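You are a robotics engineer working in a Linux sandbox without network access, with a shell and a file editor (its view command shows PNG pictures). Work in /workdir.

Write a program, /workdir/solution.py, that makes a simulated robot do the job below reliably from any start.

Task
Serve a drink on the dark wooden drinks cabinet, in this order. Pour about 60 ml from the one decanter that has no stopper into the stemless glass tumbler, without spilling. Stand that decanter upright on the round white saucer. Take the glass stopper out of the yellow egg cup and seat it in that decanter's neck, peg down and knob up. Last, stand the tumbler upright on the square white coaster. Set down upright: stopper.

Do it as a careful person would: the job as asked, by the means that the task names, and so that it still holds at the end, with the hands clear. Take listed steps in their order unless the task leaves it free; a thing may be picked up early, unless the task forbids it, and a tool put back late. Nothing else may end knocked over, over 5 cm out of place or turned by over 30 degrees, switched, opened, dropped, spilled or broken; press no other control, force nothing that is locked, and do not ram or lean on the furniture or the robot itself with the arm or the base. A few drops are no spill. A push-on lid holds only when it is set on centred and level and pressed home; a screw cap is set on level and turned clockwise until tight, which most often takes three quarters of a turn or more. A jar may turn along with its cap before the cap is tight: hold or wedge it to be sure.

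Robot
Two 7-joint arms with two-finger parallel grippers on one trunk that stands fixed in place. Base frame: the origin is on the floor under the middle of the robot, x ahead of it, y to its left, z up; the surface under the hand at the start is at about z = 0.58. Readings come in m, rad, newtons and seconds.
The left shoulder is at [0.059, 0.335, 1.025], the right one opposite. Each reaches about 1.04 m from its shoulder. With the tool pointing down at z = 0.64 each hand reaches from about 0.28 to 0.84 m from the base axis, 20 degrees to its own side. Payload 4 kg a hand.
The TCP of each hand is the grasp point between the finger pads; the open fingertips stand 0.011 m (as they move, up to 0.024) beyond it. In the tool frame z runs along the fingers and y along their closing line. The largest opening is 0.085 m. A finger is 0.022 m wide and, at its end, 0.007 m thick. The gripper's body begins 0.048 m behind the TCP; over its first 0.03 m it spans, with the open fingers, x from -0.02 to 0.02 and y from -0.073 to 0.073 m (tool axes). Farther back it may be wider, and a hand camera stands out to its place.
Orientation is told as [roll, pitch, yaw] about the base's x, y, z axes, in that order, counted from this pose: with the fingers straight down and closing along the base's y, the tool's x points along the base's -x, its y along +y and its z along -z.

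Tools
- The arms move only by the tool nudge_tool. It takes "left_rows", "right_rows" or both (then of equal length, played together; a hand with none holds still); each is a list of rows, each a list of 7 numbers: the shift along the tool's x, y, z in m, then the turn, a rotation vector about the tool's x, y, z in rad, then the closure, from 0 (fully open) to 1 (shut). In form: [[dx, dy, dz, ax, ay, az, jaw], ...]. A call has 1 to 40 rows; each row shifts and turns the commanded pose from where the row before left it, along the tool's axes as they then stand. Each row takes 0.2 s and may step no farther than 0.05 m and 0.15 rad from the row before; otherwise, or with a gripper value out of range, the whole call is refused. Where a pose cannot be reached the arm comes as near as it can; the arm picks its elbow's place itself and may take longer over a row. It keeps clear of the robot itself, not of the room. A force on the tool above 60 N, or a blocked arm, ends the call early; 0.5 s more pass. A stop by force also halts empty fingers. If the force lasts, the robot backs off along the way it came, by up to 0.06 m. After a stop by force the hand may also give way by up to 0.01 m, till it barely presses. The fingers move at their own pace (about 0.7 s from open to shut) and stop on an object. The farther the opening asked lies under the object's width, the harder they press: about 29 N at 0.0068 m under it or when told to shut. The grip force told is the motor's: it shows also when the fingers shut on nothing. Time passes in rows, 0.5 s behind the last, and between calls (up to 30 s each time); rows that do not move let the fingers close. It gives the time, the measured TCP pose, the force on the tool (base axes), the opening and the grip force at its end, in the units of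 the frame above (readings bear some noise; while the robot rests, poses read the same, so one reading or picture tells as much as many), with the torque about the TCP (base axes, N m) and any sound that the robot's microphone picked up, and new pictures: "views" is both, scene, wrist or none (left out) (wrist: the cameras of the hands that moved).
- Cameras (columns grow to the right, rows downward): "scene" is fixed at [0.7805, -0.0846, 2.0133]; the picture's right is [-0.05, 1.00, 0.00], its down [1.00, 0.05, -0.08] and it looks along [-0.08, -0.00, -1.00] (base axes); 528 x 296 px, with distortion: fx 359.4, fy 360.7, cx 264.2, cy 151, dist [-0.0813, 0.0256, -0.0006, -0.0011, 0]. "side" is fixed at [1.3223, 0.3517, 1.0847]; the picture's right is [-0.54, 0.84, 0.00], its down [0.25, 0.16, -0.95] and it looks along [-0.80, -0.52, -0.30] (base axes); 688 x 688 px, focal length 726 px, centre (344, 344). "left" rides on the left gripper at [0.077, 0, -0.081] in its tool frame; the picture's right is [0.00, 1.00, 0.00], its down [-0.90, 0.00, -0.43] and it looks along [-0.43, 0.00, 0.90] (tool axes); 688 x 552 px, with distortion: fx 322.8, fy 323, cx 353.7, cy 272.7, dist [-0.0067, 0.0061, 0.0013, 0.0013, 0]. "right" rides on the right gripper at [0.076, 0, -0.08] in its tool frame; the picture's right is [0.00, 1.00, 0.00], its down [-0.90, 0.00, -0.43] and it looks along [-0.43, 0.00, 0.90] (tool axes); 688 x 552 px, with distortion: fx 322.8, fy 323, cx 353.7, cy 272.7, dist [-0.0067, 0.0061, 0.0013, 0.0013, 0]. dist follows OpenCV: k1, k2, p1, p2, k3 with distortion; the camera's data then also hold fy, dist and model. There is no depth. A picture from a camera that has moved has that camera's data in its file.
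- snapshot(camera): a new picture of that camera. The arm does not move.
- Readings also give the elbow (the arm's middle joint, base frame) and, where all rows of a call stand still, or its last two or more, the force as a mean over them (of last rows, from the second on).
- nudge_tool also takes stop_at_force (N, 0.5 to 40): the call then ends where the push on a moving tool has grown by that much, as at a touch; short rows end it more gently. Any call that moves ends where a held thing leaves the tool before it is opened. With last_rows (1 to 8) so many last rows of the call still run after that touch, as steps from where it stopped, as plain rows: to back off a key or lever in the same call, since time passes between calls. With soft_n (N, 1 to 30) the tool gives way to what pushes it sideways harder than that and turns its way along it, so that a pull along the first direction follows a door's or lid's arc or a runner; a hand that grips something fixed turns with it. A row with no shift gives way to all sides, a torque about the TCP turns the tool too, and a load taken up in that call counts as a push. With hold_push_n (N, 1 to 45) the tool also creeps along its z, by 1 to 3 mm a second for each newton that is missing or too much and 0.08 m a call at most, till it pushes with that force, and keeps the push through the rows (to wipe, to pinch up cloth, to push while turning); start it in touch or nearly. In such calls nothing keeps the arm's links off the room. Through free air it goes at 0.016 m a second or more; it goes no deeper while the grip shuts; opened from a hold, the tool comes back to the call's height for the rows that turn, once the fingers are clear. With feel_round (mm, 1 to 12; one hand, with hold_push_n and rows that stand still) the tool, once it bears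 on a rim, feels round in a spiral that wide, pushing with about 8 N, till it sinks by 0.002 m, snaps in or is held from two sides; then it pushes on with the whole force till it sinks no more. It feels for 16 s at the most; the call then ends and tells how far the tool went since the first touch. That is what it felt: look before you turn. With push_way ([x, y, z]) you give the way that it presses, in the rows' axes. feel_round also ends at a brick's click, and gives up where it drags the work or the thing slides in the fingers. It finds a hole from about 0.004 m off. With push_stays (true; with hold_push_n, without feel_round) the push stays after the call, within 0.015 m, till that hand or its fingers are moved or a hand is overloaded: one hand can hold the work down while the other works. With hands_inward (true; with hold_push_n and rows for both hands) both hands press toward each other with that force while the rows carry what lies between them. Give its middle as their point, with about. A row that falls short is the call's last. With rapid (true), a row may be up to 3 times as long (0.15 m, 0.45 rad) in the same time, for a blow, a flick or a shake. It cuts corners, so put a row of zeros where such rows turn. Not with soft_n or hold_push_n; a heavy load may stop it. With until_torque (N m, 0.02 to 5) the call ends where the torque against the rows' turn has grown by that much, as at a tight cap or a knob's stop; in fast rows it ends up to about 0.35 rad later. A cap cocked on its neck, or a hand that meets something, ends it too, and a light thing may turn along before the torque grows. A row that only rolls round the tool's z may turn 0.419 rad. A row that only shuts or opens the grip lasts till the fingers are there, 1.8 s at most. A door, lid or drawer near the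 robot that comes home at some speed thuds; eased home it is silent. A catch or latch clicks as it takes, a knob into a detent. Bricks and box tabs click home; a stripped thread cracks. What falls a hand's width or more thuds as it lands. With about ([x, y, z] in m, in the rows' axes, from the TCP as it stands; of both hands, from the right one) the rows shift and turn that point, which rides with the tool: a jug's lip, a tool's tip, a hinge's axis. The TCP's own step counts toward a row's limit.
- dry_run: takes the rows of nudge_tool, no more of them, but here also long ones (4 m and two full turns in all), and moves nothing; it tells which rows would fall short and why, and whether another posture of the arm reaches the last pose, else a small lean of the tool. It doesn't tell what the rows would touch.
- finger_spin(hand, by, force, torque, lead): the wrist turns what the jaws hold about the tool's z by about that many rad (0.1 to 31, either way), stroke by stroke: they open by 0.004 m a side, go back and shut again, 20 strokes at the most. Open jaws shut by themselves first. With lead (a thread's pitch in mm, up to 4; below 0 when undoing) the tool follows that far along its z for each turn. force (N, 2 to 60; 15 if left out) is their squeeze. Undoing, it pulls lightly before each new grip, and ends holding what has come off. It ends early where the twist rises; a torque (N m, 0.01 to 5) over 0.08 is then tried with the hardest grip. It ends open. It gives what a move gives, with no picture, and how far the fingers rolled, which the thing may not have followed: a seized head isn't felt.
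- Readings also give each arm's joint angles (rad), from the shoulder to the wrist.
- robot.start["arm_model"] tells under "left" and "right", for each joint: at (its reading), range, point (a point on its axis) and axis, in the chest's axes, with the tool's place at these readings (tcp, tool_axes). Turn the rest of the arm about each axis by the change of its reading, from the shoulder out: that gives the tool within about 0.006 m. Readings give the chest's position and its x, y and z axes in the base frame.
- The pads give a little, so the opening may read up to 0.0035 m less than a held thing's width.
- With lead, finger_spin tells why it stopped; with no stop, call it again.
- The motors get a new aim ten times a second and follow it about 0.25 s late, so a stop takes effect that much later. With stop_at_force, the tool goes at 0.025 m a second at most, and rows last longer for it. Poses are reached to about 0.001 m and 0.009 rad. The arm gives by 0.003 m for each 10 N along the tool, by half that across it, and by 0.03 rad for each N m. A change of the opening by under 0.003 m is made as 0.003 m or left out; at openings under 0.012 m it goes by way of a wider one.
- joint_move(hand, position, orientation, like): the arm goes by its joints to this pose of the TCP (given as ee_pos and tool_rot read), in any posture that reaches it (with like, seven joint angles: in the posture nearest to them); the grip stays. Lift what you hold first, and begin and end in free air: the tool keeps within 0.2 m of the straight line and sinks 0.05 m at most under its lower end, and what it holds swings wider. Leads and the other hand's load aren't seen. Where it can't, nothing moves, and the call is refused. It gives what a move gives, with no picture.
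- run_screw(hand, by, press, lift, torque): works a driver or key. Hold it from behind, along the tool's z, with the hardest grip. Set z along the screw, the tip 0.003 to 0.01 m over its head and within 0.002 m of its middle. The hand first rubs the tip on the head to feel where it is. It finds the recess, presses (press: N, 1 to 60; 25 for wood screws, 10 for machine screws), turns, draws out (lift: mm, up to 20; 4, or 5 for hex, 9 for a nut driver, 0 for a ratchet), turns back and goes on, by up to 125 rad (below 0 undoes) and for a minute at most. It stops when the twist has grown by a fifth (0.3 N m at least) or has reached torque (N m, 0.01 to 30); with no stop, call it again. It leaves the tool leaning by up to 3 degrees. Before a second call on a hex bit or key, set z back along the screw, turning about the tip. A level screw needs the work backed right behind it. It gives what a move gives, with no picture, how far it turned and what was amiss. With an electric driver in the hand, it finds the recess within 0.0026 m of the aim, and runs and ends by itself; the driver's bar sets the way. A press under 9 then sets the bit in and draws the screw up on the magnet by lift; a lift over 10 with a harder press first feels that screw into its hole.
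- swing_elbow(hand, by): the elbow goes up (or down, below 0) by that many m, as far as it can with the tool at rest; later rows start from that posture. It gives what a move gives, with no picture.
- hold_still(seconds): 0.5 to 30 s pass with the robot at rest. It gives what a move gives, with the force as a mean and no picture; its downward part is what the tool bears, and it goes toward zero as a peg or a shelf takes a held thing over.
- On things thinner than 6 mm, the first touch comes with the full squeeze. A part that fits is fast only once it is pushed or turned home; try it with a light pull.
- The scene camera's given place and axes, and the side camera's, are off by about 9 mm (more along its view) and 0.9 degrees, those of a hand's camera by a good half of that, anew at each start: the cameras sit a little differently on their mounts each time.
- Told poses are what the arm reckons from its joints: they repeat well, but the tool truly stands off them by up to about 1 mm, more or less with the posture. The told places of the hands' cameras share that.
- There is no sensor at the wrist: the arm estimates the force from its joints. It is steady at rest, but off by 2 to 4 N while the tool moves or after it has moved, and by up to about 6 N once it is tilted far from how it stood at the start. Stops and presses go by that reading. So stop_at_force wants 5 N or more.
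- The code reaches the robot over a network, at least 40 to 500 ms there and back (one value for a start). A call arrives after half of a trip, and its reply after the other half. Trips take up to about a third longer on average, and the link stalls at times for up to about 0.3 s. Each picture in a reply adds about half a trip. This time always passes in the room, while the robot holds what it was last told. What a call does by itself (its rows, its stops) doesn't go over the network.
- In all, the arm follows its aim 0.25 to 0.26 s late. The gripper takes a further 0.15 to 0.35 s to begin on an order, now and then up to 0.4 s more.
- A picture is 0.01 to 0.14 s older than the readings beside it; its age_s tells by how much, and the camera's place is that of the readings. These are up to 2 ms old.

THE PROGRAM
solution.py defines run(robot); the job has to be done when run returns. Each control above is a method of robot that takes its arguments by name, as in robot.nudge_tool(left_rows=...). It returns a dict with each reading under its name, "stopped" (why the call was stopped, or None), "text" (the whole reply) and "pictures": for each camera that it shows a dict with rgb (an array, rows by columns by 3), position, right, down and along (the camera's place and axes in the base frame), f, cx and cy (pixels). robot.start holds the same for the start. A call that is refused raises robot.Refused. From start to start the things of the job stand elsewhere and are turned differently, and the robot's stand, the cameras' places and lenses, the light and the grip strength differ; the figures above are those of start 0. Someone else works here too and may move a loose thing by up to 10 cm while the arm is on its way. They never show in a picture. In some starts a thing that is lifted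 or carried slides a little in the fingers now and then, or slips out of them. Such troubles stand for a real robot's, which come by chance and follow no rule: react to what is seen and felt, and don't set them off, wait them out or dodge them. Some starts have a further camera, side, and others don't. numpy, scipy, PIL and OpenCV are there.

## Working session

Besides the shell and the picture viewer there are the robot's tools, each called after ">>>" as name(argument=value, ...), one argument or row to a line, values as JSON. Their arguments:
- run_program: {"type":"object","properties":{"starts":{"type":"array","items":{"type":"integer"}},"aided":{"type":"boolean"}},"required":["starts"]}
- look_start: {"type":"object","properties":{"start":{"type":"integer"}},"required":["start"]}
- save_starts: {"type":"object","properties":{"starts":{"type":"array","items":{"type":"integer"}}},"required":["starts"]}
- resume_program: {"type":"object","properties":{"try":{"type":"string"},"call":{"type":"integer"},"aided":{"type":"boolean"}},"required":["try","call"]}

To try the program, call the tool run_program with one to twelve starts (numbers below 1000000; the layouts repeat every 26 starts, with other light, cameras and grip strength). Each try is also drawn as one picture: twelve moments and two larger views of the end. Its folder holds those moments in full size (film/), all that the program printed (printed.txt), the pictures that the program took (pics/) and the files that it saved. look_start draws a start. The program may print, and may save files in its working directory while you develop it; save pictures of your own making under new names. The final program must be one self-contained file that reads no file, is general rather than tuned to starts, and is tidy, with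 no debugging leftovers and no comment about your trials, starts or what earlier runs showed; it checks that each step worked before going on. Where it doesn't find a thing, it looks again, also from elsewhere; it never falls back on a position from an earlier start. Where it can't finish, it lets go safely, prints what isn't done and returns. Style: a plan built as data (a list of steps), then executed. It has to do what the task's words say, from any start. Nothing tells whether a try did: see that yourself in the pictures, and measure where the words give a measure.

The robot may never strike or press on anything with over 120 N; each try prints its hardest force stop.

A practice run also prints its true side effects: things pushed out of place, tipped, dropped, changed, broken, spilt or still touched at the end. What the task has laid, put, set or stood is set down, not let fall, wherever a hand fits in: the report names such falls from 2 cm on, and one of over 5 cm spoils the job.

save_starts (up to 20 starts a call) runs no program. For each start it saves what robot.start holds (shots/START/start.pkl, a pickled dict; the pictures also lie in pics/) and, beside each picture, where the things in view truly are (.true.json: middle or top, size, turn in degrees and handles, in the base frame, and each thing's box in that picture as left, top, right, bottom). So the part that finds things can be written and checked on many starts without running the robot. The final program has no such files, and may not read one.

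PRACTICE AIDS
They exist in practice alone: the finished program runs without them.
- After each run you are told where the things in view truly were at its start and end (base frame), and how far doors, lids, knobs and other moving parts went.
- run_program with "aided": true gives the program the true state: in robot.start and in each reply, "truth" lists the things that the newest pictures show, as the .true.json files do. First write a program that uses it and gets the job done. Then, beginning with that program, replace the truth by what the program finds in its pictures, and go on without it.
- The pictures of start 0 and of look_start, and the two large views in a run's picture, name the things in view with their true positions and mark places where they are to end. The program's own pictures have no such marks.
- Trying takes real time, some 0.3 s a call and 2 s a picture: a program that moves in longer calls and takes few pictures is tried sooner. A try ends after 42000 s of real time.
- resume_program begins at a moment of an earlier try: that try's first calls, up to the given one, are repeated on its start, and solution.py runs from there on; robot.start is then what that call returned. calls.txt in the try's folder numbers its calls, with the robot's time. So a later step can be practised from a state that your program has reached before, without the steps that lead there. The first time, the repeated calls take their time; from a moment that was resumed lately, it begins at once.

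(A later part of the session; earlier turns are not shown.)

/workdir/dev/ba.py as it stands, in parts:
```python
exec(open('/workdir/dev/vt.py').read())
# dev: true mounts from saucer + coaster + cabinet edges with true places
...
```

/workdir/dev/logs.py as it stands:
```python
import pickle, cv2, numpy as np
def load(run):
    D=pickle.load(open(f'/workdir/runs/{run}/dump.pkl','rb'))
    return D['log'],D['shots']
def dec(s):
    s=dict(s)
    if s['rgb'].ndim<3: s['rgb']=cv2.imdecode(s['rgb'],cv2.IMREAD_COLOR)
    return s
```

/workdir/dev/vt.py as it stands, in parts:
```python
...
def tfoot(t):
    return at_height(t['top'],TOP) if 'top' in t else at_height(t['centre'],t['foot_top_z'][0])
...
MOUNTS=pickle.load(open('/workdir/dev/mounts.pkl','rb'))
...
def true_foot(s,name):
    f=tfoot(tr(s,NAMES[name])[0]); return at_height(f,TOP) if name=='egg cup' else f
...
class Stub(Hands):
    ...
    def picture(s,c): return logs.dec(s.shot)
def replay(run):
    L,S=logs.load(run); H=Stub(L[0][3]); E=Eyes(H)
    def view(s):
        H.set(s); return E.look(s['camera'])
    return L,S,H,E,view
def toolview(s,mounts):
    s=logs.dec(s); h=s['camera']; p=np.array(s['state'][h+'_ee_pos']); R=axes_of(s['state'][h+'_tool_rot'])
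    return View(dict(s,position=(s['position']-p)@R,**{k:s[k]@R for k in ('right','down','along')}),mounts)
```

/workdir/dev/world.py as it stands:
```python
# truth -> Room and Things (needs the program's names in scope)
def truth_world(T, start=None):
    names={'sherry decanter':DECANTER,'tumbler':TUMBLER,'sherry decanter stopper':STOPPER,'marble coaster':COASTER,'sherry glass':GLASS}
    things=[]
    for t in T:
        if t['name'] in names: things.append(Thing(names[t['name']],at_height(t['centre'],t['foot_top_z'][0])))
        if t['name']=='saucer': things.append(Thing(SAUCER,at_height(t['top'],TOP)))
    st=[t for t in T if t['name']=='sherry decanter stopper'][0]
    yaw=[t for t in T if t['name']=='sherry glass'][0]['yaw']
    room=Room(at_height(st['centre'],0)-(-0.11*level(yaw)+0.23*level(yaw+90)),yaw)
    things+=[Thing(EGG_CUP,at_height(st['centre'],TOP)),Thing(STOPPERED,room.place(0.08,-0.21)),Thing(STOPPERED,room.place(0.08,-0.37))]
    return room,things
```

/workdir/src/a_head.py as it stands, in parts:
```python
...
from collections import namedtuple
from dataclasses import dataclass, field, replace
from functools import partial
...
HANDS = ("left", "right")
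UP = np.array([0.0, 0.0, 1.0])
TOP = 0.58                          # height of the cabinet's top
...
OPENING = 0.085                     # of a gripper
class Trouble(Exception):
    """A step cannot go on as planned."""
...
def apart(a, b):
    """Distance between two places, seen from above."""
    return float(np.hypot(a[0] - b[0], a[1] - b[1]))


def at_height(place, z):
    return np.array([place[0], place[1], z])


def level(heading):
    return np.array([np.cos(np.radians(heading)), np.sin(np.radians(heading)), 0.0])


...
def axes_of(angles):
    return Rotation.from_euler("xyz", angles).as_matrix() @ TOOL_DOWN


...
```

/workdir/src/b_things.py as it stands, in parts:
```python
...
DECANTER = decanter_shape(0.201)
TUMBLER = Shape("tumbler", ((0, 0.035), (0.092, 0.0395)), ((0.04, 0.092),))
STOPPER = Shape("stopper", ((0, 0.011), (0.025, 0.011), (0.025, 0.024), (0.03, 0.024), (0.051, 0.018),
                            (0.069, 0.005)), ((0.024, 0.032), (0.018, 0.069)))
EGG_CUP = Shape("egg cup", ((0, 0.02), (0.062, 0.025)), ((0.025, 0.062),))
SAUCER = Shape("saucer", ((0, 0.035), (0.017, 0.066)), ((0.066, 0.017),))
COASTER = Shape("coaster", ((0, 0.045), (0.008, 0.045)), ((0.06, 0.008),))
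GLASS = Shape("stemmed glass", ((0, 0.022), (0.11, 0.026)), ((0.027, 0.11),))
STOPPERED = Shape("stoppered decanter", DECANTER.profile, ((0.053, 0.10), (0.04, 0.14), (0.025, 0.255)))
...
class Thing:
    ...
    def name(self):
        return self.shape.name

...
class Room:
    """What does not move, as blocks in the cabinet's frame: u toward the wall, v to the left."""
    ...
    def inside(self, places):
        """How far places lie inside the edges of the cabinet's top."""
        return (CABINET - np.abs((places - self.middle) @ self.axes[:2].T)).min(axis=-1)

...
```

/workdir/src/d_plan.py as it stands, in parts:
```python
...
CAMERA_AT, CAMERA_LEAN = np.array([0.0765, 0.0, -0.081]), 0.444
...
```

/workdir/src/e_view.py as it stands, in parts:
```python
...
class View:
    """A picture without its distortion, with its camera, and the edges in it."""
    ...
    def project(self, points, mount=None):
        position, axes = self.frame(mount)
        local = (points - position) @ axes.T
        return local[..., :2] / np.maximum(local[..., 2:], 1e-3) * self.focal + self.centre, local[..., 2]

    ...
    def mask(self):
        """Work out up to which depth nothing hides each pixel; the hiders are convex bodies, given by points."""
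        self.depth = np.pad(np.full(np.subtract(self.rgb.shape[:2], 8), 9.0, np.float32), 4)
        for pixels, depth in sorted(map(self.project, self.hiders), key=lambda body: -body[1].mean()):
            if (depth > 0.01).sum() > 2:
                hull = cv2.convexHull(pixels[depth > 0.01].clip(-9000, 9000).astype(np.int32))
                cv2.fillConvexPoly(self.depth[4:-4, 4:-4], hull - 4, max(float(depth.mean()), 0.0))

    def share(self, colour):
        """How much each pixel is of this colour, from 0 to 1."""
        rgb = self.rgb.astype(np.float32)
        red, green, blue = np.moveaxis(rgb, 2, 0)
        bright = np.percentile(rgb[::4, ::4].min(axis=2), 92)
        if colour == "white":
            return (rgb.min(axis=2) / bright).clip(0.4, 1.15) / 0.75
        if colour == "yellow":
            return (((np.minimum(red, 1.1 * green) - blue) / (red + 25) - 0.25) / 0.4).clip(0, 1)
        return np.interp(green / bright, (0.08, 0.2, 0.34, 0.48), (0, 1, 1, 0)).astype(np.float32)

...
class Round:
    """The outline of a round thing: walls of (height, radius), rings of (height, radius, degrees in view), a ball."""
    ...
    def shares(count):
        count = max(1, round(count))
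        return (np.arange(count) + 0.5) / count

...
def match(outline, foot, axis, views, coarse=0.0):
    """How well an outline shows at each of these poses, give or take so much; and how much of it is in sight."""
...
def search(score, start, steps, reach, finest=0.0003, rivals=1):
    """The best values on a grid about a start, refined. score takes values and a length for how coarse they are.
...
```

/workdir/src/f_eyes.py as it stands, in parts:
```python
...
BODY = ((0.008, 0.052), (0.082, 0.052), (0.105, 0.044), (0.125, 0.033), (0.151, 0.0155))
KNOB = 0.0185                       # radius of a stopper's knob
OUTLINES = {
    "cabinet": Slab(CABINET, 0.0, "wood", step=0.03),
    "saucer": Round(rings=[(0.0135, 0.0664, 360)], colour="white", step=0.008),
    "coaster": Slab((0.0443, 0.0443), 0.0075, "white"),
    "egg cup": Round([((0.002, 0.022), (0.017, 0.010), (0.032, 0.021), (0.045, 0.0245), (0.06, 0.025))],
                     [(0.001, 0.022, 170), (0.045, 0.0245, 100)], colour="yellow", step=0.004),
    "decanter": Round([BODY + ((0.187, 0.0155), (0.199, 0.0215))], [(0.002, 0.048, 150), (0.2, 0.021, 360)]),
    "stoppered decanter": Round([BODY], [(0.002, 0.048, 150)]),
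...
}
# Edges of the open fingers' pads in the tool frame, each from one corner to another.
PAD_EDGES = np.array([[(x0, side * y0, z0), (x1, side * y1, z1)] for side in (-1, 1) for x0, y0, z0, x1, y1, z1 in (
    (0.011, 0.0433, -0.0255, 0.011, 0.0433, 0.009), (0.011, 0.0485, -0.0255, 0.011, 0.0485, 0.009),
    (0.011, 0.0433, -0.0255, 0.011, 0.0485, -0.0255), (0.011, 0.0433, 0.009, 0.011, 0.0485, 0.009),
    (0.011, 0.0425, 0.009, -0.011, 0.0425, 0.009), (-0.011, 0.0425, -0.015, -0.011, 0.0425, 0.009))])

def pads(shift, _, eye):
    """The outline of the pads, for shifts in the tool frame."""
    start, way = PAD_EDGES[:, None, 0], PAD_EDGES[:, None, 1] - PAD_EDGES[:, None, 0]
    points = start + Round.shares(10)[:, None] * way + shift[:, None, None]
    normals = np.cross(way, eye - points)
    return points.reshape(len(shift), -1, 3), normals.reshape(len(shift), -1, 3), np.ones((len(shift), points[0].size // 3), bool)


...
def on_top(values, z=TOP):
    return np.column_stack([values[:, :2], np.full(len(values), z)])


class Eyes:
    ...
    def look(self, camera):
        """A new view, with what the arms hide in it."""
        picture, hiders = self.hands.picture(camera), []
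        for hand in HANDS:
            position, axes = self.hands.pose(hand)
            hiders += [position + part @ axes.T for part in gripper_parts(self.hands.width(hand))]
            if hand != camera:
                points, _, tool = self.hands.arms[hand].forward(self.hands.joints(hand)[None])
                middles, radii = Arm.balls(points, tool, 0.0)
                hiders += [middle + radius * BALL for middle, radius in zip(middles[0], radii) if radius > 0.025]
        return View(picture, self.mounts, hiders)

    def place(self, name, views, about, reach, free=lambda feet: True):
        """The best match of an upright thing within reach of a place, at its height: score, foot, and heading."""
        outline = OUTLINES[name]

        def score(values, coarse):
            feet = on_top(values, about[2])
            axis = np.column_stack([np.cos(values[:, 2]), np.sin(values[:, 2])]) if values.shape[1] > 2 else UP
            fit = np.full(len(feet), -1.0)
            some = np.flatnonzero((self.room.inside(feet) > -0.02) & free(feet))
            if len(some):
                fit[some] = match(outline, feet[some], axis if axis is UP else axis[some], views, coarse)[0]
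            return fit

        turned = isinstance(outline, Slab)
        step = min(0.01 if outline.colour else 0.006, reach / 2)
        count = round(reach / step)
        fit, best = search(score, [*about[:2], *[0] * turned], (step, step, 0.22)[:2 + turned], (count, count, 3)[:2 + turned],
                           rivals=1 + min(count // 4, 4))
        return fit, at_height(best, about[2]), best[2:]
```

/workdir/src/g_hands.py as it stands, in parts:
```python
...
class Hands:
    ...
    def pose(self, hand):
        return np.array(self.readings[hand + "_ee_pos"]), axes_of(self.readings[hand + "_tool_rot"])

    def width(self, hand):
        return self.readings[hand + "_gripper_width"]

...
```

```bash
cd /workdir && python3 - <<'E'
s=open('/workdir/src/f_eyes.py').read()
a=s.index('def pads('); b=s.index('BALL =')
s=s[:a]+'''def pads(position, axes, eye):
    """The outline of the open fingers' pads, for each of these places of the tool."""
    start, end = np.moveaxis(PAD_EDGES @ axes.T, 1, 0)[:, :, None]
    points = position[:, None] + (start + Round.shares(10)[:, None] * (end - start)).reshape(-1, 3)
    return points, np.cross(np.repeat(end - start, 10, axis=1).reshape(-1, 3), eye - points), np.ones(points.shape[:2], bool)


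pads.colour = None
'''+s[b:]
s=s.replace('''        return View(picture, self.mounts, hiders)
''','''        view = View(picture, self.mounts, hiders)
        view.tool = self.hands.pose(camera) if camera in HANDS and self.hands.width(camera) > OPENING - 0.001 else None
        return view
''')
s+='''
    def find_cabinet(self, views):
        """Find the cabinet's top: anywhere at first, later near where it was found before."""
        def score(values, coarse):
            return match(OUTLINES["cabinet"], on_top(values), np.column_stack([np.cos(values[:, 2]), np.sin(values[:, 2])]),
                         views, coarse)[0]

        if self.room:
            fit, best = search(score, [*self.room.middle[:2], np.radians(self.room.heading)], (0.015, 0.015, 0.025), (4, 4, 2), 0.001)
        else:
            fit, best = search(score, (0.7, 0, 0), (0.05, 0.05, 0.09), (8, 14, 18), 0.002, rivals=4)
        if fit < 0.15:
            raise Trouble("the cabinet is not to be seen")
        heading = np.degrees(best[2])
        self.room = Room(best[:2], heading if level(heading)[:2] @ best[:2] > 0 else heading + 180)
        return self.room

    def calibrate(self, views, things):
        """Fit the cameras' mounts, and the things' places, to where each view shows them and the hand's own pads."""
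        marks = []                  # view, number of the thing, points about it, and their pixels
        for view in views:
            for number, thing in enumerate(things):
                fit, foot, _ = self.place(thing.name, [view], thing.foot, 0.05 if view.camera == "scene" else 0.03)
                if fit > CLEAR[thing.name]:
                    middle = 0.5 * thing.height * UP[None]
                    marks.append((view, number, middle, view.project(foot + middle)[0]))
            if view.tool:
                (position, axes), bare = view.tool, view.bare()
                fit, seen_at = search(lambda places, coarse: match(pads, places, axes, [bare], coarse)[0],
                                      position, [0.004] * 3, 5, 0.0001, rivals=3)
                corners = PAD_EDGES[:, 0].reshape(2, -1, 3).mean(axis=1) @ axes.T
                if fit > 0.25:
                    marks.append((view, len(things), position + corners, view.project(seen_at + corners)[0]))
        cameras = list(self.mounts)

        def misses(values):
            mounts, feet = values[:6 * len(cameras)].reshape(-1, 6), on_top(values[6 * len(cameras):].reshape(-1, 2))
            feet = np.vstack([feet, np.zeros(3)])
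            return np.concatenate([((view.project(feet[number] + points, mounts[cameras.index(view.camera)])[0] - pixels)
                                    / (1.5 if number == len(things) else 0.5)).ravel() for view, number, points, pixels in marks]
                                  + [(mounts / np.repeat([0.015, 0.012], 3)).ravel(), (values - start) / 0.1])

        start = np.concatenate([*self.mounts.values(), *(thing.foot[:2] for thing in things)])
        values = least_squares(misses, start, loss="soft_l1", x_scale=0.001).x
        self.mounts.update(zip(cameras, values[:6 * len(cameras)].reshape(-1, 6)))
        for thing, foot in zip(things, on_top(values[6 * len(cameras):].reshape(-1, 2))):
            thing.foot = foot
        for view in views:
            view.mask()
        return marks, misses(values)
'''
s=s.replace("# Edges of the open","CLEAR = {'saucer':0.4,'coaster':0.4,'egg cup':0.3,'decanter':0.2,'tumbler':0.2,'stemmed glass':0.2,'stoppered decanter':0.2}\n# Edges of the open")
open('/workdir/src/f_eyes.py','w').write(s)
s=open('/workdir/src/e_view.py').read()
s=s.replace('''    def share(''','''    def bare(self):
        """This view as if nothing hid anything in it."""
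        view = copy(self)
        view.hiders = ()
        view.mask()
        return view

    def share(''')
open('/workdir/src/e_view.py','w').write(s)
s=open('/workdir/src/a_head.py').read()
s=s.replace("from dataclasses","from copy import copy\nfrom dataclasses")
open('/workdir/src/a_head.py','w').write(s)
E
python3 - <<'E'
exec(open('/workdir/dev/vt.py').read())
np.set_printoptions(suppress=True,linewidth=200)
for run in ('008_start0','008_start2','008_start3','008_start7'):
    L,S,H,E,view=replay(run); t=time.time()
    print(run,np.ptp([toolview(s,E.mounts).told[0] for s in S[:30] if s['camera']=='left'],axis=0)*1000)
    sv=[s for s in S if 'survey' in s['tag']]
    scene=view(S[0]); V=[view(s) for s in sv]; room=E.find_cabinet([scene]); things=[]
    for shape in (SAUCER,COASTER,EGG_CUP):
        fit,foot,_=E.place(shape.name,V,room.place(0,0),0.55,lambda f:np.all([np.hypot(*(f-t.foot)[:,:2].T)>0.08 for t in things]+[np.ones(len(f),bool)],axis=0))
        things.append(Thing(shape,foot)); print(' ',shape.name,round(fit,2),np.round(1000*(foot-true_foot(sv[-1],shape.name))[:2],1),[round(E.place(shape.name,[v],foot,0.03)[0],2) for v in V+[scene]])
    marks,m=E.calibrate(V+[scene],things)
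    print('  marks',len(marks),'rms',np.round(np.sqrt(np.mean(m[:-42]**2)),2),'err',[np.round(1000*(t.foot-true_foot(sv[-1],t.name))[:2],1) for t in things])
    for h in HANDS: print('  ',h,np.round(1000*E.mounts[h],1),np.round(1000*(E.mounts[h]-MOUNTS[run][h]),1))
    room=E.find_cabinet(V+[scene]); tr_=truth_world(sv[-1]['known'])[0]; print('  room',np.round((room.middle-tr_.middle)@tr_.axes.T*1000,1),round(room.heading-tr_.heading,2),round(time.time()-t,1))
E
```

```text
008_start0 [1.9675037  1.22012068 0.95407526]
  saucer 0.27 [7.2 6.6] [0.38, 0.38, 0.31, 0.42, 0.27, 0.41, 0.21, 0.56]
  coaster 0.28 [10.1  1.2] [0.4, 0.4, 0.41, 0.54, 0.48, 0.63, 0.21, 0.59]
  egg cup 0.17 [ 1.4 -8.7] [0.25, 0.24, 0.34, 0.25, 0.25, 0.07, 0.18, 0.0]
  marks 16 rms 0.34 err [array([-0.7,  1. ]), array([0.8, 1. ]), array([-0.6,  1.4])]
   left [10.2 -4.6  2.5  6.8 -3.9 -5.7] [3.9 3.9 2.  1.2 0.1 1.5]
   right [ -1.    2.   -0.7  -4.1   0.8 -10.8] [-3.2 -1.6 -0.4 -0.7  1.1  1.2]
  room [-3.2 -2.7  0. ] 0.1 4.5
008_start2 [1.43507603 1.47773669 1.53167655]
  saucer 0.25 [-2.6 10.9] [0.36, 0.41, 0.49, 0.45, 0.44, 0.42, 0.59]
  coaster 0.29 [-1.4 -6.6] [0.0, 0.59, 0.64, 0.68, 0.62, 0.34, 0.59]
  egg cup 0.12 [-2.   9.7] [0.2, 0.09, 0.06, 0.31, 0.0, 0.32, 0.15]
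  marks 19 rms 0.86 err [array([-1.1,  1.3]), array([-0.2,  0.3]), array([-1.9, -1.1])]
   left [-4.1 10.5 -7.7  2.   4.2  2.4] [ 0.3 -2.3  1.  -1.3 -0.1  2.1]
   right [ 0.  -4.1  2.8  7.8  2.4 -2.5] [ 4.7  4.1  1.2  1.4 -1.5  3. ]
  room [-3.  -3.4  0. ] 0.16 3.8
008_start3 [1.51451009 1.31960822 0.93700074]
  saucer 0.26 [0.1 2.6] [0.25, 0.42, 0.27, 0.4, 0.28, 0.34, 0.52]
  coaster 0.58 [0.5 2.2] [0.42, 0.41, 0.66, 0.57, 0.64, 0.61, 0.7]
  egg cup 0.24 [-0.7  2. ] [0.27, 0.32, 0.25, 0.31, 0.19, 0.32, 0.01]
  marks 19 rms 0.61 err [array([-3.6,  2.1]), array([-1.6,  0.7]), array([-2.7,  0.5])]
   left [-2.  -6.2  4.8 -1.9 -6.3 -7. ] [-0.1 -3.3  3.4 -2.1  1.6  2.4]
   right [13.1 -4.6  0.9 -0.8 -4.6  1.5] [ 4.2 -2.6 -1.9 -1.1  0.4  2.7]
  room [-5.  -5.1  0. ] 0.1 3.4
008_start7 [1.50035065 0.84644925 0.85777836]
  saucer 0.35 [ 1.  -4.1] [0.5, 0.4, 0.48, 0.38, 0.48, 0.27, 0.44]
  coaster 0.44 [-2.1 -4.5] [0.33, 0.62, 0.66, 0.54, 0.64, 0.0, 0.6]
  egg cup 0.24 [-2.8  0.2] [0.09, 0.0, 0.21, 0.32, 0.0, 0.24, 0.02]
  marks 17 rms 0.52 err [array([-1.4,  0.4]), array([-1.2,  0.2]), array([-2.3, -1.8])]
   left [ 3.9 -3.5 -2.2 -3.1  1.1  3.2] [-1.9 -5.4 -3.  -1.8  0.5  2.1]
   right [ 8.7 -3.3  4.2  2.  -5.7 -0.9] [ 4.2  2.1  1.3  1.2 -0.3  0.8]
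  room [-4.  -6.9  0. ] -0.36 3.5
```

```bash
cd /workdir && python3 - <<'E'
exec(open('/workdir/dev/vt.py').read())
np.set_printoptions(suppress=True,linewidth=200)
run='008_start0'; L,S,H,E,view=replay(run)
for s in [s for s in S if s['camera']=='left'][:14]:
    nxt=[l for l in L[s['call']+1:] if 'left_ee_pos' in l[3]][0]
    v=toolview(s,E.mounts); v2=toolview(dict(s,state=nxt[3]),E.mounts); prev=[l for l in L[:s['call']+1] if 'left_ee_pos' in l[3]][-1]
    print(s['tag'][:20],prev[0],np.round(v.told[0]*1000,1),np.round(v.told[1][2],4),'|',nxt[0],nxt[2].get('hand') or list(nxt[2])[0],np.round(v2.told[0]*1000,1),np.round(v2.told[1][2],4),s.get('age_s'), np.round(s['position'],5))
print([k for k in S[5] if k not in ('rgb',)]); print(L[4][3].keys()); print(L[3][3]['text'][:600])
E
```

```text
_run_code/_run_modul start [ 76.3   0.5 -81.1] [-0.4302 -0.0001  0.9028] | joint_move left [ -45.2  238.1 -305.6] [-0.4542 -0.3373  0.8247] 0.022 [0.4376 0.1761 1.1026]
survey/_run_code joint_move [ 77.   -0.7 -81.5] [-0.4305  0.0005  0.9026] | joint_move right [ 76.8  -0.8 -81.7] [-0.4305  0.0023  0.9026] 0.037 [0.7769 0.1305 1.032 ]
survey/_run_code joint_move [ 76.6  -0.7 -81.5] [-0.4311  0.0024  0.9023] | joint_move right [ 76.7  -0.7 -81.6] [-0.4311  0.0024  0.9023] 0.038 [0.7768 0.1304 1.0317]
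survey/_run_code joint_move [ 76.5  -0.4 -82.1] [-0.4287  0.002   0.9034] | joint_move right [ 76.5  -0.  -81.8] [-0.4287 -0.0022  0.9034] 0.033 [0.6657 0.0081 1.032 ]
survey/_run_code joint_move [ 76.3  -0.5 -81.6] [-0.4294  0.001   0.9031] | joint_move right [ 76.3  -0.6 -81.6] [-0.4294  0.001   0.9031] 0.049 [ 0.5644 -0.1187  1.031 ]
confirm/take/pour joint_move [ 77.7  -0.3 -81.4] [-0.4311  0.0005  0.9023] | nudge_tool right_rows [ 77.4  -0.5 -81.1] [-0.4311  0.0005  0.9023] 0.05 [0.8083 0.1464 0.87  ]
confirm/take/pour nudge_tool [ 77.6  -0.4 -81.3] [-0.4309  0.0005  0.9024] | nudge_tool right_rows [ 77.8  -0.2 -81.4] [-0.4309  0.0005  0.9024] 0.037 [0.8083 0.1466 0.8702]
confirm/pour joint_move [ 77.7   0.5 -81.6] [-0.4311 -0.0002  0.9023] | nudge_tool right_rows [ 77.5   0.6 -81.7] [-0.4311 -0.0002  0.9023] 0.046 [0.587  0.2516 0.8198]
confirm/pour joint_move [ 75.7   0.3 -82. ] [-0.4285  0.0008  0.9036] | nudge_tool right_rows [ 75.9   0.5 -81.9] [-0.4298  0.0008  0.9029] 0.025 [0.5154 0.1331 0.8044]
confirm/pour nudge_tool [ 76.    0.3 -81.8] [-0.43    0.0006  0.9028] | nudge_tool right_rows [ 76.    0.3 -81.8] [-0.43    0.0006  0.9028] 0.03 [0.5154 0.1329 0.8045]
meter/pour nudge_tool [ 76.1   0.3 -81.9] [-0.43    0.0006  0.9028] | nudge_tool right_rows [ 76.1   0.3 -81.9] [-0.43    0.0006  0.9028] 0.032 [0.5154 0.1329 0.8046]
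meter/pour hold_still [ 76.    0.3 -82. ] [-0.43    0.0006  0.9028] | nudge_tool right_rows [ 76.1   0.2 -82. ] [-0.43    0.0006  0.9028] 0.035 [0.5154 0.133  0.8046]
meter/pour hold_still [ 76.    0.3 -82. ] [-0.43    0.0006  0.9028] | nudge_tool right_rows [ 76.    0.4 -82. ] [-0.43    0.0006  0.9028] 0.021 [0.5154 0.133  0.8046]
meter/pour hold_still [ 76.    0.4 -81.9] [-0.43    0.0006  0.9028] | nudge_tool right_rows [ 76.    0.3 -81.8] [-0.43    0.0006  0.9028] 0.027 [0.5154 0.1329 0.8045]
['position', 'right', 'down', 'along', 'f', 'cx', 'cy', 'fy', 'dist', 'model', 'age_s', 'camera', 'tag', 'call', 'truth', 'known', 'state']
dict_keys(['stopped', 'text', 'taken', 'truth'])
t: 10.6
left_ee_pos: [0.7789, 0.1269, 0.9199]
left_tool_rot: [-0.002, 0.791, 2.236]
left_ft_force: [-1.6, 0.6, -1.1]
left_wrist_torque: [-0.27, -0.3, -0.03]
left_gripper_width: 0.0853
left_grip_force: 0.2
left_joint angles: [-0.26, 0.951, -0.649, 1.257, -0.159, 0.501, 1.019]
left_elbow: [0.3869, 0.4237, 1.2722]
right_ee_pos: [0.6447, 0.095, 1.0684]
right_tool_rot: [0.232, 1.133, -1.923]
right_ft_force: [0.5, 0.2, 1.1]
right_wrist_torque: [-0.3, 0.17, -0.15]
right_gripper_width: 0.0853
right_grip_force: 0.1
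right_joint angles: [-0.161, 0.771, -1.0, 1.66, -0.501, -0.075, 1.286]
right_elbow: [0.3
```

```bash
cd /workdir && python3 - <<'E'
s=open('/workdir/src/e_view.py').read()
s=s.replace('''            return (rgb.min(axis=2) / bright).clip(0.4, 1.15) / 0.75
''','''            return np.log(np.maximum(rgb.min(axis=2), 0.25 * bright) + 25) / 0.9
''')
open('/workdir/src/e_view.py','w').write(s)
E
cat > /tmp/t.py <<'E'
exec(open('/workdir/dev/vt.py').read())
np.set_printoptions(suppress=True,linewidth=200)
for run in sys.argv[1:]:
  for mode in (0,1):
    L,S,H,E,view=replay(run); t=time.time()
    def view2(s):
        if mode and s['camera'] in HANDS:
            h=s['camera']; s=dict(s,position=np.array(s['state'][h+'_ee_pos'])+axes_of(s['state'][h+'_tool_rot'])@CAMERA_AT)
        return view(s)
    last=[i for i,s in enumerate(S) if 'put' in s['tag']][0]
    sv=[s for s in S[:last] if s['camera'] in HANDS and 'meter' not in s['tag']]
    V=[view2(s) for s in sv]; E.room=truth_world(sv[-1]['known'])[0]
    things=[Thing(sh,true_foot(sv[-1],sh.name)) for sh in (SAUCER,COASTER,EGG_CUP)]
    for k in range(2): marks,m=E.calibrate(V,things)
    print(run,mode,'marks',len(marks),'rms',np.round(np.sqrt(np.mean(m[:-42]**2)),2),'err',*[np.round(1000*(t.foot-true_foot(sv[-1],t.name))[:2],1) for t in things],*[np.round(1000*E.mounts[h],1) for h in HANDS])
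E
(python3 /tmp/t.py 008_start0 008_start2 & python3 /tmp/t.py 008_start3 008_start7; wait); python3 -c "
import sys; sys.path.insert(0,'dev'); import logs
L,S=logs.load('008_start0'); print(L[3][3]['left_tool_rot'],L[3][3]['left_ee_pos'],L[4][3]['taken']); print([t for t in S[8]['known'] if t['name'] in('saucer','marble coaster')])"
```

```text
008_start3 0 marks 37 rms 1.3 err [-0.9  2.5] [-0.4  0.8] [-1.3  1.5] [-1.8 -6.   2.  -1.6 -6.3 -7.2] [ 9.3 -3.1  2.9 -0.9 -4.4  0.6]
008_start3 1 marks 37 rms 0.8 err [-0.6  1.7] [-0.1  0.4] [-1.6  0.9] [-2.7 -4.3  1.4 -0.9 -6.5 -7.5] [ 8.4 -3.2  3.5 -0.9 -4.2 -0.5]
008_start7 0 marks 30 rms 1.22 err [0.9 1.9] [1.  0.8] [-2.5  1.2] [ 5.4  1.1  2.8 -2.8  1.1  2.8] [ 6.1  0.6 10.8  1.9 -5.4 -1.5]
008_start7 1 marks 30 rms 1.01 err [0.9 1.4] [1.  0.7] [-2.2  0.8] [ 4.5  0.9  1.7 -2.8  1.7  2.2] [ 6.1  0.2  9.8  1.6 -5.6 -2.7]
008_start0 0 marks 45 rms 1.06 err [ 0.  -0.5] [ 0.9 -0. ] [-0.2 -1.3] [ 5.3 -7.4  1.2  6.2 -3.4 -6.2] [  2.1   0.8   0.4  -4.1   0.2 -11.3]
008_start0 1 marks 45 rms 0.98 err [-0.4 -1.2] [ 0.5 -0.8] [-0.5 -2.4] [ 4.7 -8.   1.4  6.  -3.3 -6.7] [  3.3  -0.    1.   -4.   -0.2 -11.2]
008_start2 0 marks 33 rms 1.35 err [0.4 1.1] [0.9 0.9] [ 0.5 -0.2] [-3.3 11.9 -5.5  2.   4.1  2.1] [-1.6 -5.9  0.8  8.   2.3 -2.8]
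008_start2 1 marks 33 rms 0.97 err [-0.   0.7] [0.5 0.3] [-0.  -0.5] [-3.4 11.5 -6.5  1.9  4.1  2.1] [-0.5 -6.6  0.7  7.7  1.6 -3.5]
[-0.002, 0.791, 2.236] [0.7789, 0.1269, 0.9199] 
[{'name': 'saucer', 'top': [0.772, -0.256, 0.585], 'size': [0.064, 0.064], 'yaw': 59.0}, {'name': 'marble coaster', 'centre': [0.572, -0.194, 0.584], 'size': [0.09, 0.09, 0.008], 'yaw': 104.0, 'tilt': 0, 'foot_top_z': [0.58, 0.588]}]
```

```bash
cd /workdir && python3 - <<'E'
s=open('/workdir/src/f_eyes.py').read()
s=s.replace('''        view = View(picture, self.mounts, hiders)
''','''        if camera in HANDS:
            position, axes = self.hands.pose(camera)
            picture["position"] = position + axes @ CAMERA_AT
        view = View(picture, self.mounts, hiders)
''')
s=s.replace('''    def place(self, name, views, about, reach, free=lambda feet: True):
        """The best match of an upright thing within reach of a place, at its height: score, foot, and heading."""
        outline = OUTLINES[name]
''','''    def place(self, shape, views, about, reach, others=()):
        """The best match of an upright thing beside others, within reach of a place and at its height: score and foot."""
        outline = OUTLINES[shape.name]
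''').replace('''            some = np.flatnonzero((self.room.inside(feet) > -0.02) & free(feet))
''','''            gaps = [np.hypot(*(feet - t.foot)[:, :2].T) - 0.75 * (t.shape.bulk[0][0] + shape.bulk[0][0]) for t in others]
            some = np.flatnonzero(np.min([self.room.inside(feet) + 0.02] + gaps, axis=0) > 0)
''').replace("return fit, at_height(best, about[2]), best[2:]","return fit, at_height(best, about[2])").replace("fit, foot, _ = self.place(thing.name,","fit, foot = self.place(thing.shape,")
open('/workdir/src/f_eyes.py','w').write(s)
E
cat > /tmp/t.py <<'E'
exec(open('/workdir/dev/vt.py').read())
np.set_printoptions(suppress=True,linewidth=200)
for run in sys.argv[1:]:
    L,S,H,E,view=replay(run); t=time.time(); out=[]
    sv=[s for s in S if 'survey' in s['tag']]
    scene=view(S[0]); V=[view(s) for s in sv]; room=E.find_cabinet([scene]); things=[]
    for shape in (SAUCER,COASTER,EGG_CUP):
        fit,foot=E.place(shape,V,room.place(0,0),0.55,things); things.append(Thing(shape,foot)); out.append(f'{shape.name} {fit:.2f}')
    E.calibrate(V+[scene],things); room=E.find_cabinet(V+[scene]); out.append(f't {time.time()-t:.0f}')
    out+=[f'\n {x.name} err {np.round(1000*(x.foot-true_foot(sv[-1],x.name))[:2],1)} fit {E.place(x.shape,V,x.foot,0.01)[0]:.2f}' for x in things]
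    for shape,n in ((STOPPERED,4),(TUMBLER,2),(GLASS,5)):
        for k in range(n):
            fit,foot=E.place(shape,V,room.place(0,0),0.55,things)
            best=min(sv[-1]['known'],key=lambda t:apart(t.get('centre',t.get('top')),foot))
            out.append(f"\n {shape.name} {fit:.2f} {best['name']} {np.round(1000*(foot-tfoot(best))[:2],1)} {np.round((foot-room.middle)@room.axes.T,2)[:2]}")
            if shape is STOPPERED:
                f2,foot2=E.place(DECANTER,V,foot,0.012)
                knob=match(Round(ball=(0,KNOB),step=0.004),foot+np.arange(0.19,0.26,0.002)[:,None]*UP,UP,V,0.003)[0]
                out.append(f'open {f2:.2f} {np.round(1000*(foot2-tfoot(best))[:2],1)} knob {knob.max():.2f} {0.19+0.002*knob.argmax():.3f}')
            if k<n-1 and fit>0.08: things.append(Thing(shape,foot))
    fit,foot=E.place(STOPPER,V,things[2].foot+0.037*UP,0.012); out.append(f"\n stopper {fit:.2f} {np.round(1000*(foot-true_foot(sv[-1],'stopper')),1)} t {time.time()-t:.0f}")
    print(run,*out)
E
(python3 /tmp/t.py 008_start0 008_start2 & python3 /tmp/t.py 008_start3 008_start7; wait)
```

```text
008_start3 saucer 0.41 coaster 0.73 egg cup 0.23 t 4 
 saucer err [-1.2  2.7] fit 0.84 
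 coaster err [-0.9  1.1] fit 1.09 
 egg cup err [-2.1  1.5] fit 0.35 
 stoppered decanter 0.39 brandy decanter [2.  2.3] [ 0.08 -0.2 ] open 0.33 [ 1.8 -1.2] knob 0.26 0.234 
 stoppered decanter 0.38 sherry decanter [-1.4  0.1] [0.08 0.32] open 0.37 [-1.6  0.1] knob 0.24 0.202 
 stoppered decanter 0.27 port decanter [-0.1  3.4] [ 0.08 -0.36] open 0.24 [-0.3  3.6] knob 0.28 0.206 
 stoppered decanter 0.18 sherry glass [-18.5  -9.8] [-0.01 -0.4 ] open 0.13 [-18.5  -9.8] knob 0.03 0.234 
 tumbler 0.43 tumbler [-0.9  0.9] [-0.15 -0.06] 
 tumbler 0.18 sherry glass [-2.5 -7.4] [-0.01 -0.39] 
 stemmed glass 0.55 sherry glass [0.3 2.2] [-0.08 -0.17] 
 stemmed glass 0.50 sherry glass [-2.3  0.9] [-0.08  0.39] 
 stemmed glass 0.46 sherry glass [0.4 3.2] [-0.01 -0.38] 
 stemmed glass 0.15 sherry glass [-197.9   -9.2] [-0.21 -0.32] 
 stemmed glass 0.13 sherry glass [-114.9   75.4] [-0.21 -0.2 ] 
 stopper 0.54 [-0.2  0.7  0. ] t 9
008_start7 saucer 0.51 coaster 0.61 egg cup 0.25 t 3 
 saucer err [-1.8 -0.2] fit 0.87 
 coaster err [-1.1 -0.1] fit 1.13 
 egg cup err [-2.7 -2.3] fit 0.26 
 stoppered decanter 0.33 brandy decanter [ 1.  -4.6] [ 0.09 -0.21] open 0.28 [ 0.4 -5.7] knob 0.22 0.230 
 stoppered decanter 0.32 sherry decanter [-2.  -3.3] [-0.02  0.41] open 0.33 [-2.  -3.3] knob 0.27 0.204 
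 stoppered decanter 0.29 port decanter [-0.1 -4.2] [ 0.09 -0.37] open 0.27 [-0.1 -4.7] knob 0.25 0.200 
 stoppered decanter 0.15 tumbler [15.9 11. ] [0.08 0.29] open 0.09 [15.9 11. ] knob 0.02 0.218 
 tumbler 0.43 tumbler [-2.2 -2.1] [0.08 0.27] 
 tumbler 0.15 sherry glass [-7.2  6.5] [-0.15  0.37] 
 stemmed glass 0.56 sherry glass [-0.3 -2.5] [-0.14  0.37] 
 stemmed glass 0.55 sherry glass [-0.4  0.4] [-0.14 -0.2 ] 
 stemmed glass 0.33 sherry glass [-0.4  2. ] [-0.07 -0.41] 
 stemmed glass 0.13 brandy decanter [-26.1  57.7] [ 0.03 -0.18] 
 stemmed glass 0.12 port decanter [   2.3 -105.9] [ 0.16 -0.44] 
 stopper 0.56 [-0.8 -2.   0. ] t 8
008_start0 saucer 0.41 coaster 0.38 egg cup 0.17 t 4 
 saucer err [-2.1  0.9] fit 0.91 
 coaster err [-0.8  0.7] fit 1.03 
 egg cup err [-3.9 -0.5] fit 0.33 
 stoppered decanter 0.42 sherry decanter [-2.7  1. ] [0.12 0.32] open 0.40 [-2.9  0.6] knob 0.30 0.200 
 stoppered decanter 0.41 brandy decanter stopper [-0.   1.3] [ 0.08 -0.2 ] open 0.34 [-0.  -2.3] knob 0.34 0.234 
 stoppered decanter 0.25 port decanter [1.2 0.5] [ 0.08 -0.36] open 0.23 [-0.7  2.4] knob 0.33 0.204 
 stoppered decanter 0.18 sherry glass [-14.1 -16.2] [-0.01 -0.41] open 0.14 [-14.1 -16.5] knob 0.07 0.198 
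 tumbler 0.38 tumbler [-1.8  2.1] [-0.15  0.14] 
 tumbler 0.16 sherry glass [-4.6 10.7] [-0.1  0.4] 
 stemmed glass 0.52 sherry glass [-1.   1.3] [-0.09 -0.18] 
 stemmed glass 0.47 sherry glass [-1.9 -0.8] [-0.09  0.39] 
 stemmed glass 0.43 sherry glass [0.  2.1] [-0.02 -0.38] 
 stemmed glass 0.12 sherry glass [-58.2 -95.2] [ 0.01 -0.49] 
 stemmed glass 0.10 sherry decanter [-74.  -27.7] [0.09 0.25] 
 stopper 0.52 [-1.9 -0.2  0. ] t 9
008_start2 saucer 0.39 coaster 0.35 egg cup 0.12 t 3 
 saucer err [-1.6  1.7] fit 0.85 
 coaster err [-0.3  0.7] fit 0.88 
 egg cup err [-2.4 -1.1] fit 0.29 
 stoppered decanter 0.42 brandy decanter stopper [3.2 2.4] [ 0.09 -0.22] open 0.35 [3.2 2.2] knob 0.21 0.232 
 stoppered decanter 0.41 sherry decanter [-1.8 -1.7] [0.09 0.42] open 0.39 [-1.6 -2. ] knob 0.27 0.206 
 stoppered decanter 0.31 port decanter [4.6 3.8] [ 0.09 -0.38] open 0.25 [-1.7  3.6] knob 0.15 0.190 
 stoppered decanter 0.13 tumbler [-5.1 13.9] [0.12 0.2 ] open 0.09 [-5.4 13.9] knob 0.04 0.218 
 tumbler 0.46 tumbler [-0.8  1.6] [0.12 0.18] 
 tumbler 0.13 sherry glass [ 6.7 -7.4] [-0.08 -0.2 ] 
 stemmed glass 0.48 sherry glass [-1.2 -0.9] [-0.09  0.38] 
 stemmed glass 0.43 sherry glass [0.5 1.8] [-0.09 -0.19] 
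 stemmed glass 0.38 sherry glass [-0.2  3.9] [-0.02 -0.4 ] 
 stemmed glass 0.13 sherry glass [-155.8  -54.4] [-0.18 -0.45] 
 stemmed glass 0.13 brandy decanter stopper [  1.3 -74.5] [ 0.08 -0.29] 
 stopper 0.56 [-1.4 -0.1  0. ] t 8
```

```bash
cd /workdir && python3 - <<'E'
s=open('/workdir/src/f_eyes.py').read()
s=s.replace("[(0.001, 0.022, 170), (0.045, 0.0245, 100)]","[(0.003, 0.0205, 170), (0.045, 0.0235, 100)]").replace("((0.002, 0.022), (0.017, 0.010)","((0.003, 0.0205), (0.017, 0.010)")
s=s.replace('''OUTLINES = {''','''

def decanter_outline(height):
    body = tuple((z * (height - 0.05) / 0.151, r) for z, r in BODY)
    return Round([body + ((height - 0.014, 0.0155), (height - 0.002, 0.0215))], [(0.002, 0.048, 150), (height - 0.001, 0.021, 360)])


OUTLINES = {''').replace('''Round([BODY + ((0.187, 0.0155), (0.199, 0.0215))], [(0.002, 0.048, 150), (0.2, 0.021, 360)])''','decanter_outline(0.201)')
s=s.replace("CLEAR = {'saucer':0.4,'coaster':0.4,'egg cup':0.3,","CLEAR = {'saucer':0.55,'coaster':0.55,'egg cup':0.2,'stopper':0.3,").replace("'tumbler':0.2,'stemmed glass':0.2","'tumbler':0.25,'stemmed glass':0.3")
s=s.replace("middle = 0.5 * thing.height * UP[None]","middle = (0.5 * thing.height + foot[2] - TOP) * UP[None]").replace("view.project(foot + middle)[0]))","view.project(at_height(foot, TOP) + middle)[0]))")
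s=s.replace("            thing.foot = foot\n","            thing.foot = at_height(foot, thing.foot[2])\n")
s=s.replace("def calibrate(self, views, things):","def calibrate(self, views, things, reach):").replace('0.05 if view.camera == "scene" else 0.03','reach * (2 if view.camera == "scene" else 1)')
open('/workdir/src/f_eyes.py','w').write(s)
E
cat > /tmp/t.py <<'E'
exec(open('/workdir/dev/vt.py').read())
np.set_printoptions(suppress=True,linewidth=200)
for run in sys.argv[1:]:
    L,S,H,E,view=replay(run); t=time.time(); out=[]
    sv=[s for s in S if 'survey' in s['tag']]
    scene=view(S[0]); V=[view(s) for s in sv]; room=E.find_cabinet([scene]); things=[]
    for shape in (SAUCER,COASTER,EGG_CUP):
        fit,foot=E.place(shape,V,room.place(0,0),0.55,things); things.append(Thing(shape,foot))
    E.calibrate(V+[scene],things,0.03); room=E.find_cabinet(V+[scene])
    for shape,n in ((STOPPERED,3),(TUMBLER,1),(GLASS,3)):
        for k in range(n):
            fit,foot=E.place(shape,V,room.place(0,0),0.55,things); things.append(Thing(shape,foot))
    things.append(Thing(STOPPER,E.place(STOPPER,V,things[2].foot+0.037*UP,0.012)[1]))
    marks,m=E.calibrate(V+[scene],[x for x in things if x.shape not in (STOPPERED,EGG_CUP)],0.008)
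    out.append(f'marks {len(marks)} rms {np.sqrt(np.mean(m[:-42]**2)):.2f}\n')
    for x in things:
        best=min(sv[-1]['known'],key=lambda t:apart(t.get('centre',t.get('top')),x.foot))
        if x.shape is STOPPERED:
            r=[]
            for h in np.arange(0.171,0.232,0.005):
                o=decanter_outline(h); r.append((*search(lambda p,c:match(o,on_top(p),UP,V,c)[0],x.foot[:2],(0.003,0.003),2),h))
            f,p,h=max(r,key=lambda r:r[0]); x.foot=at_height(p,TOP)
            knob=match(OUTLINES['stopper'],x.foot+(h-0.025+np.arange(-0.004,0.005,0.002))[:,None]*UP,UP,V,0.001)[0]
            out.append(f"\n  {best['name'][:6]} H {h:.3f} fit {f:.2f} knob {knob.max():.2f} {np.round([a[0] for a in r],2)}")
        out.append(f"{x.name[:7]} {np.round(1000*(E.place(x.shape,V,x.foot,0.004)[1]-tfoot(best))[:2],1)}")
    print(run,*out,f't {time.time()-t:.0f}')
E
(python3 /tmp/t.py 008_start0 008_start2 & python3 /tmp/t.py 008_start3 008_start7; wait)
```

```text
008_start3 marks 48 rms 0.78
 saucer [-1.7  2.6] coaster [-1.   1.2] egg cup [-4.  0.] 
  brandy H 0.206 fit 0.38 knob 0.41 [0.24 0.25 0.26 0.26 0.29 0.29 0.34 0.38 0.36 0.31 0.31 0.28 0.26] stopper [ 1.8 -1.1] 
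  sherry H 0.201 fit 0.37 knob 0.23 [0.23 0.23 0.25 0.29 0.34 0.36 0.37 0.31 0.26 0.24 0.21 0.2  0.19] stopper [-1.3 -0.2] 
  port d H 0.181 fit 0.29 knob 0.26 [0.27 0.28 0.29 0.28 0.27 0.23 0.23 0.22 0.22 0.22 0.19 0.19 0.19] stopper [1.5 0.4] tumbler [-0.8  0.6] stemmed [0.1 2. ] stemmed [-2.2  0.8] stemmed [-0.1  3.1] stopper [-0.2  0.5] t 9
008_start7 marks 39 rms 0.68
 saucer [0.1 1. ] coaster [0.1 0.4] egg cup [-3.8 -1.9] 
  brandy H 0.206 fit 0.31 knob 0.35 [0.17 0.19 0.22 0.22 0.24 0.26 0.28 0.31 0.3  0.28 0.24 0.21 0.2 ] stopper [ 2.6 -3.3] 
  sherry H 0.201 fit 0.35 knob 0.19 [0.18 0.19 0.22 0.25 0.3  0.33 0.35 0.27 0.21 0.21 0.18 0.17 0.17] stopper [-2.2 -1.6] 
  port d H 0.171 fit 0.32 knob 0.30 [0.32 0.31 0.31 0.3  0.29 0.27 0.25 0.27 0.25 0.24 0.24 0.22 0.22] stopper [ 2.5 -5.9] tumbler [-2.5 -0.2] stemmed [-1.1 -1. ] stemmed [0.8 0.5] stemmed [1.9 1.8] stopper [-0.6  0. ] t 9
008_start0 marks 49 rms 0.89
 saucer [-0.6  1.9] coaster [-0.  1.] egg cup [-2.   2.3] 
  brandy H 0.206 fit 0.39 knob 0.44 [0.25 0.25 0.29 0.3  0.3  0.31 0.34 0.39 0.38 0.34 0.31 0.3  0.28] stopper [ 2.4 -0.6] 
  sherry H 0.201 fit 0.39 knob 0.24 [0.27 0.26 0.26 0.28 0.33 0.36 0.39 0.35 0.31 0.3  0.26 0.25 0.25] stopper [-1.3  1.3] 
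  port d H 0.176 fit 0.30 knob 0.40 [0.26 0.3  0.3  0.3  0.28 0.25 0.24 0.23 0.23 0.2  0.2  0.2  0.21] stopper [1.1 1.1] tumbler [-1.   2.4] stemmed [-0.   1.4] stemmed [-1.6  0.2] stemmed [2.  2.4] stopper [-1.1  0.4] t 11
008_start2 marks 41 rms 0.71
 saucer [-0.7  1.4] coaster [0.7 0.3] egg cup [-2.1 -2.6] 
  brandy H 0.206 fit 0.39 knob 0.35 [0.24 0.24 0.26 0.26 0.29 0.3  0.34 0.39 0.38 0.33 0.31 0.27 0.26] stopper [3.8 2.8] 
  sherry H 0.201 fit 0.39 knob 0.21 [0.24 0.26 0.27 0.29 0.33 0.35 0.39 0.34 0.29 0.28 0.26 0.26 0.27] stopper [-0.8 -0.6] 
  port d H 0.176 fit 0.31 knob 0.15 [0.29 0.31 0.3  0.3  0.27 0.25 0.25 0.25 0.25 0.25 0.23 0.23 0.24] stopper [5.7 3. ] tumbler [-0.2  0.9] stemmed [-1.2 -0.7] stemmed [1.3 1.5] stemmed [1.1 3.1] stopper [-0.8  0.1] t 9
```

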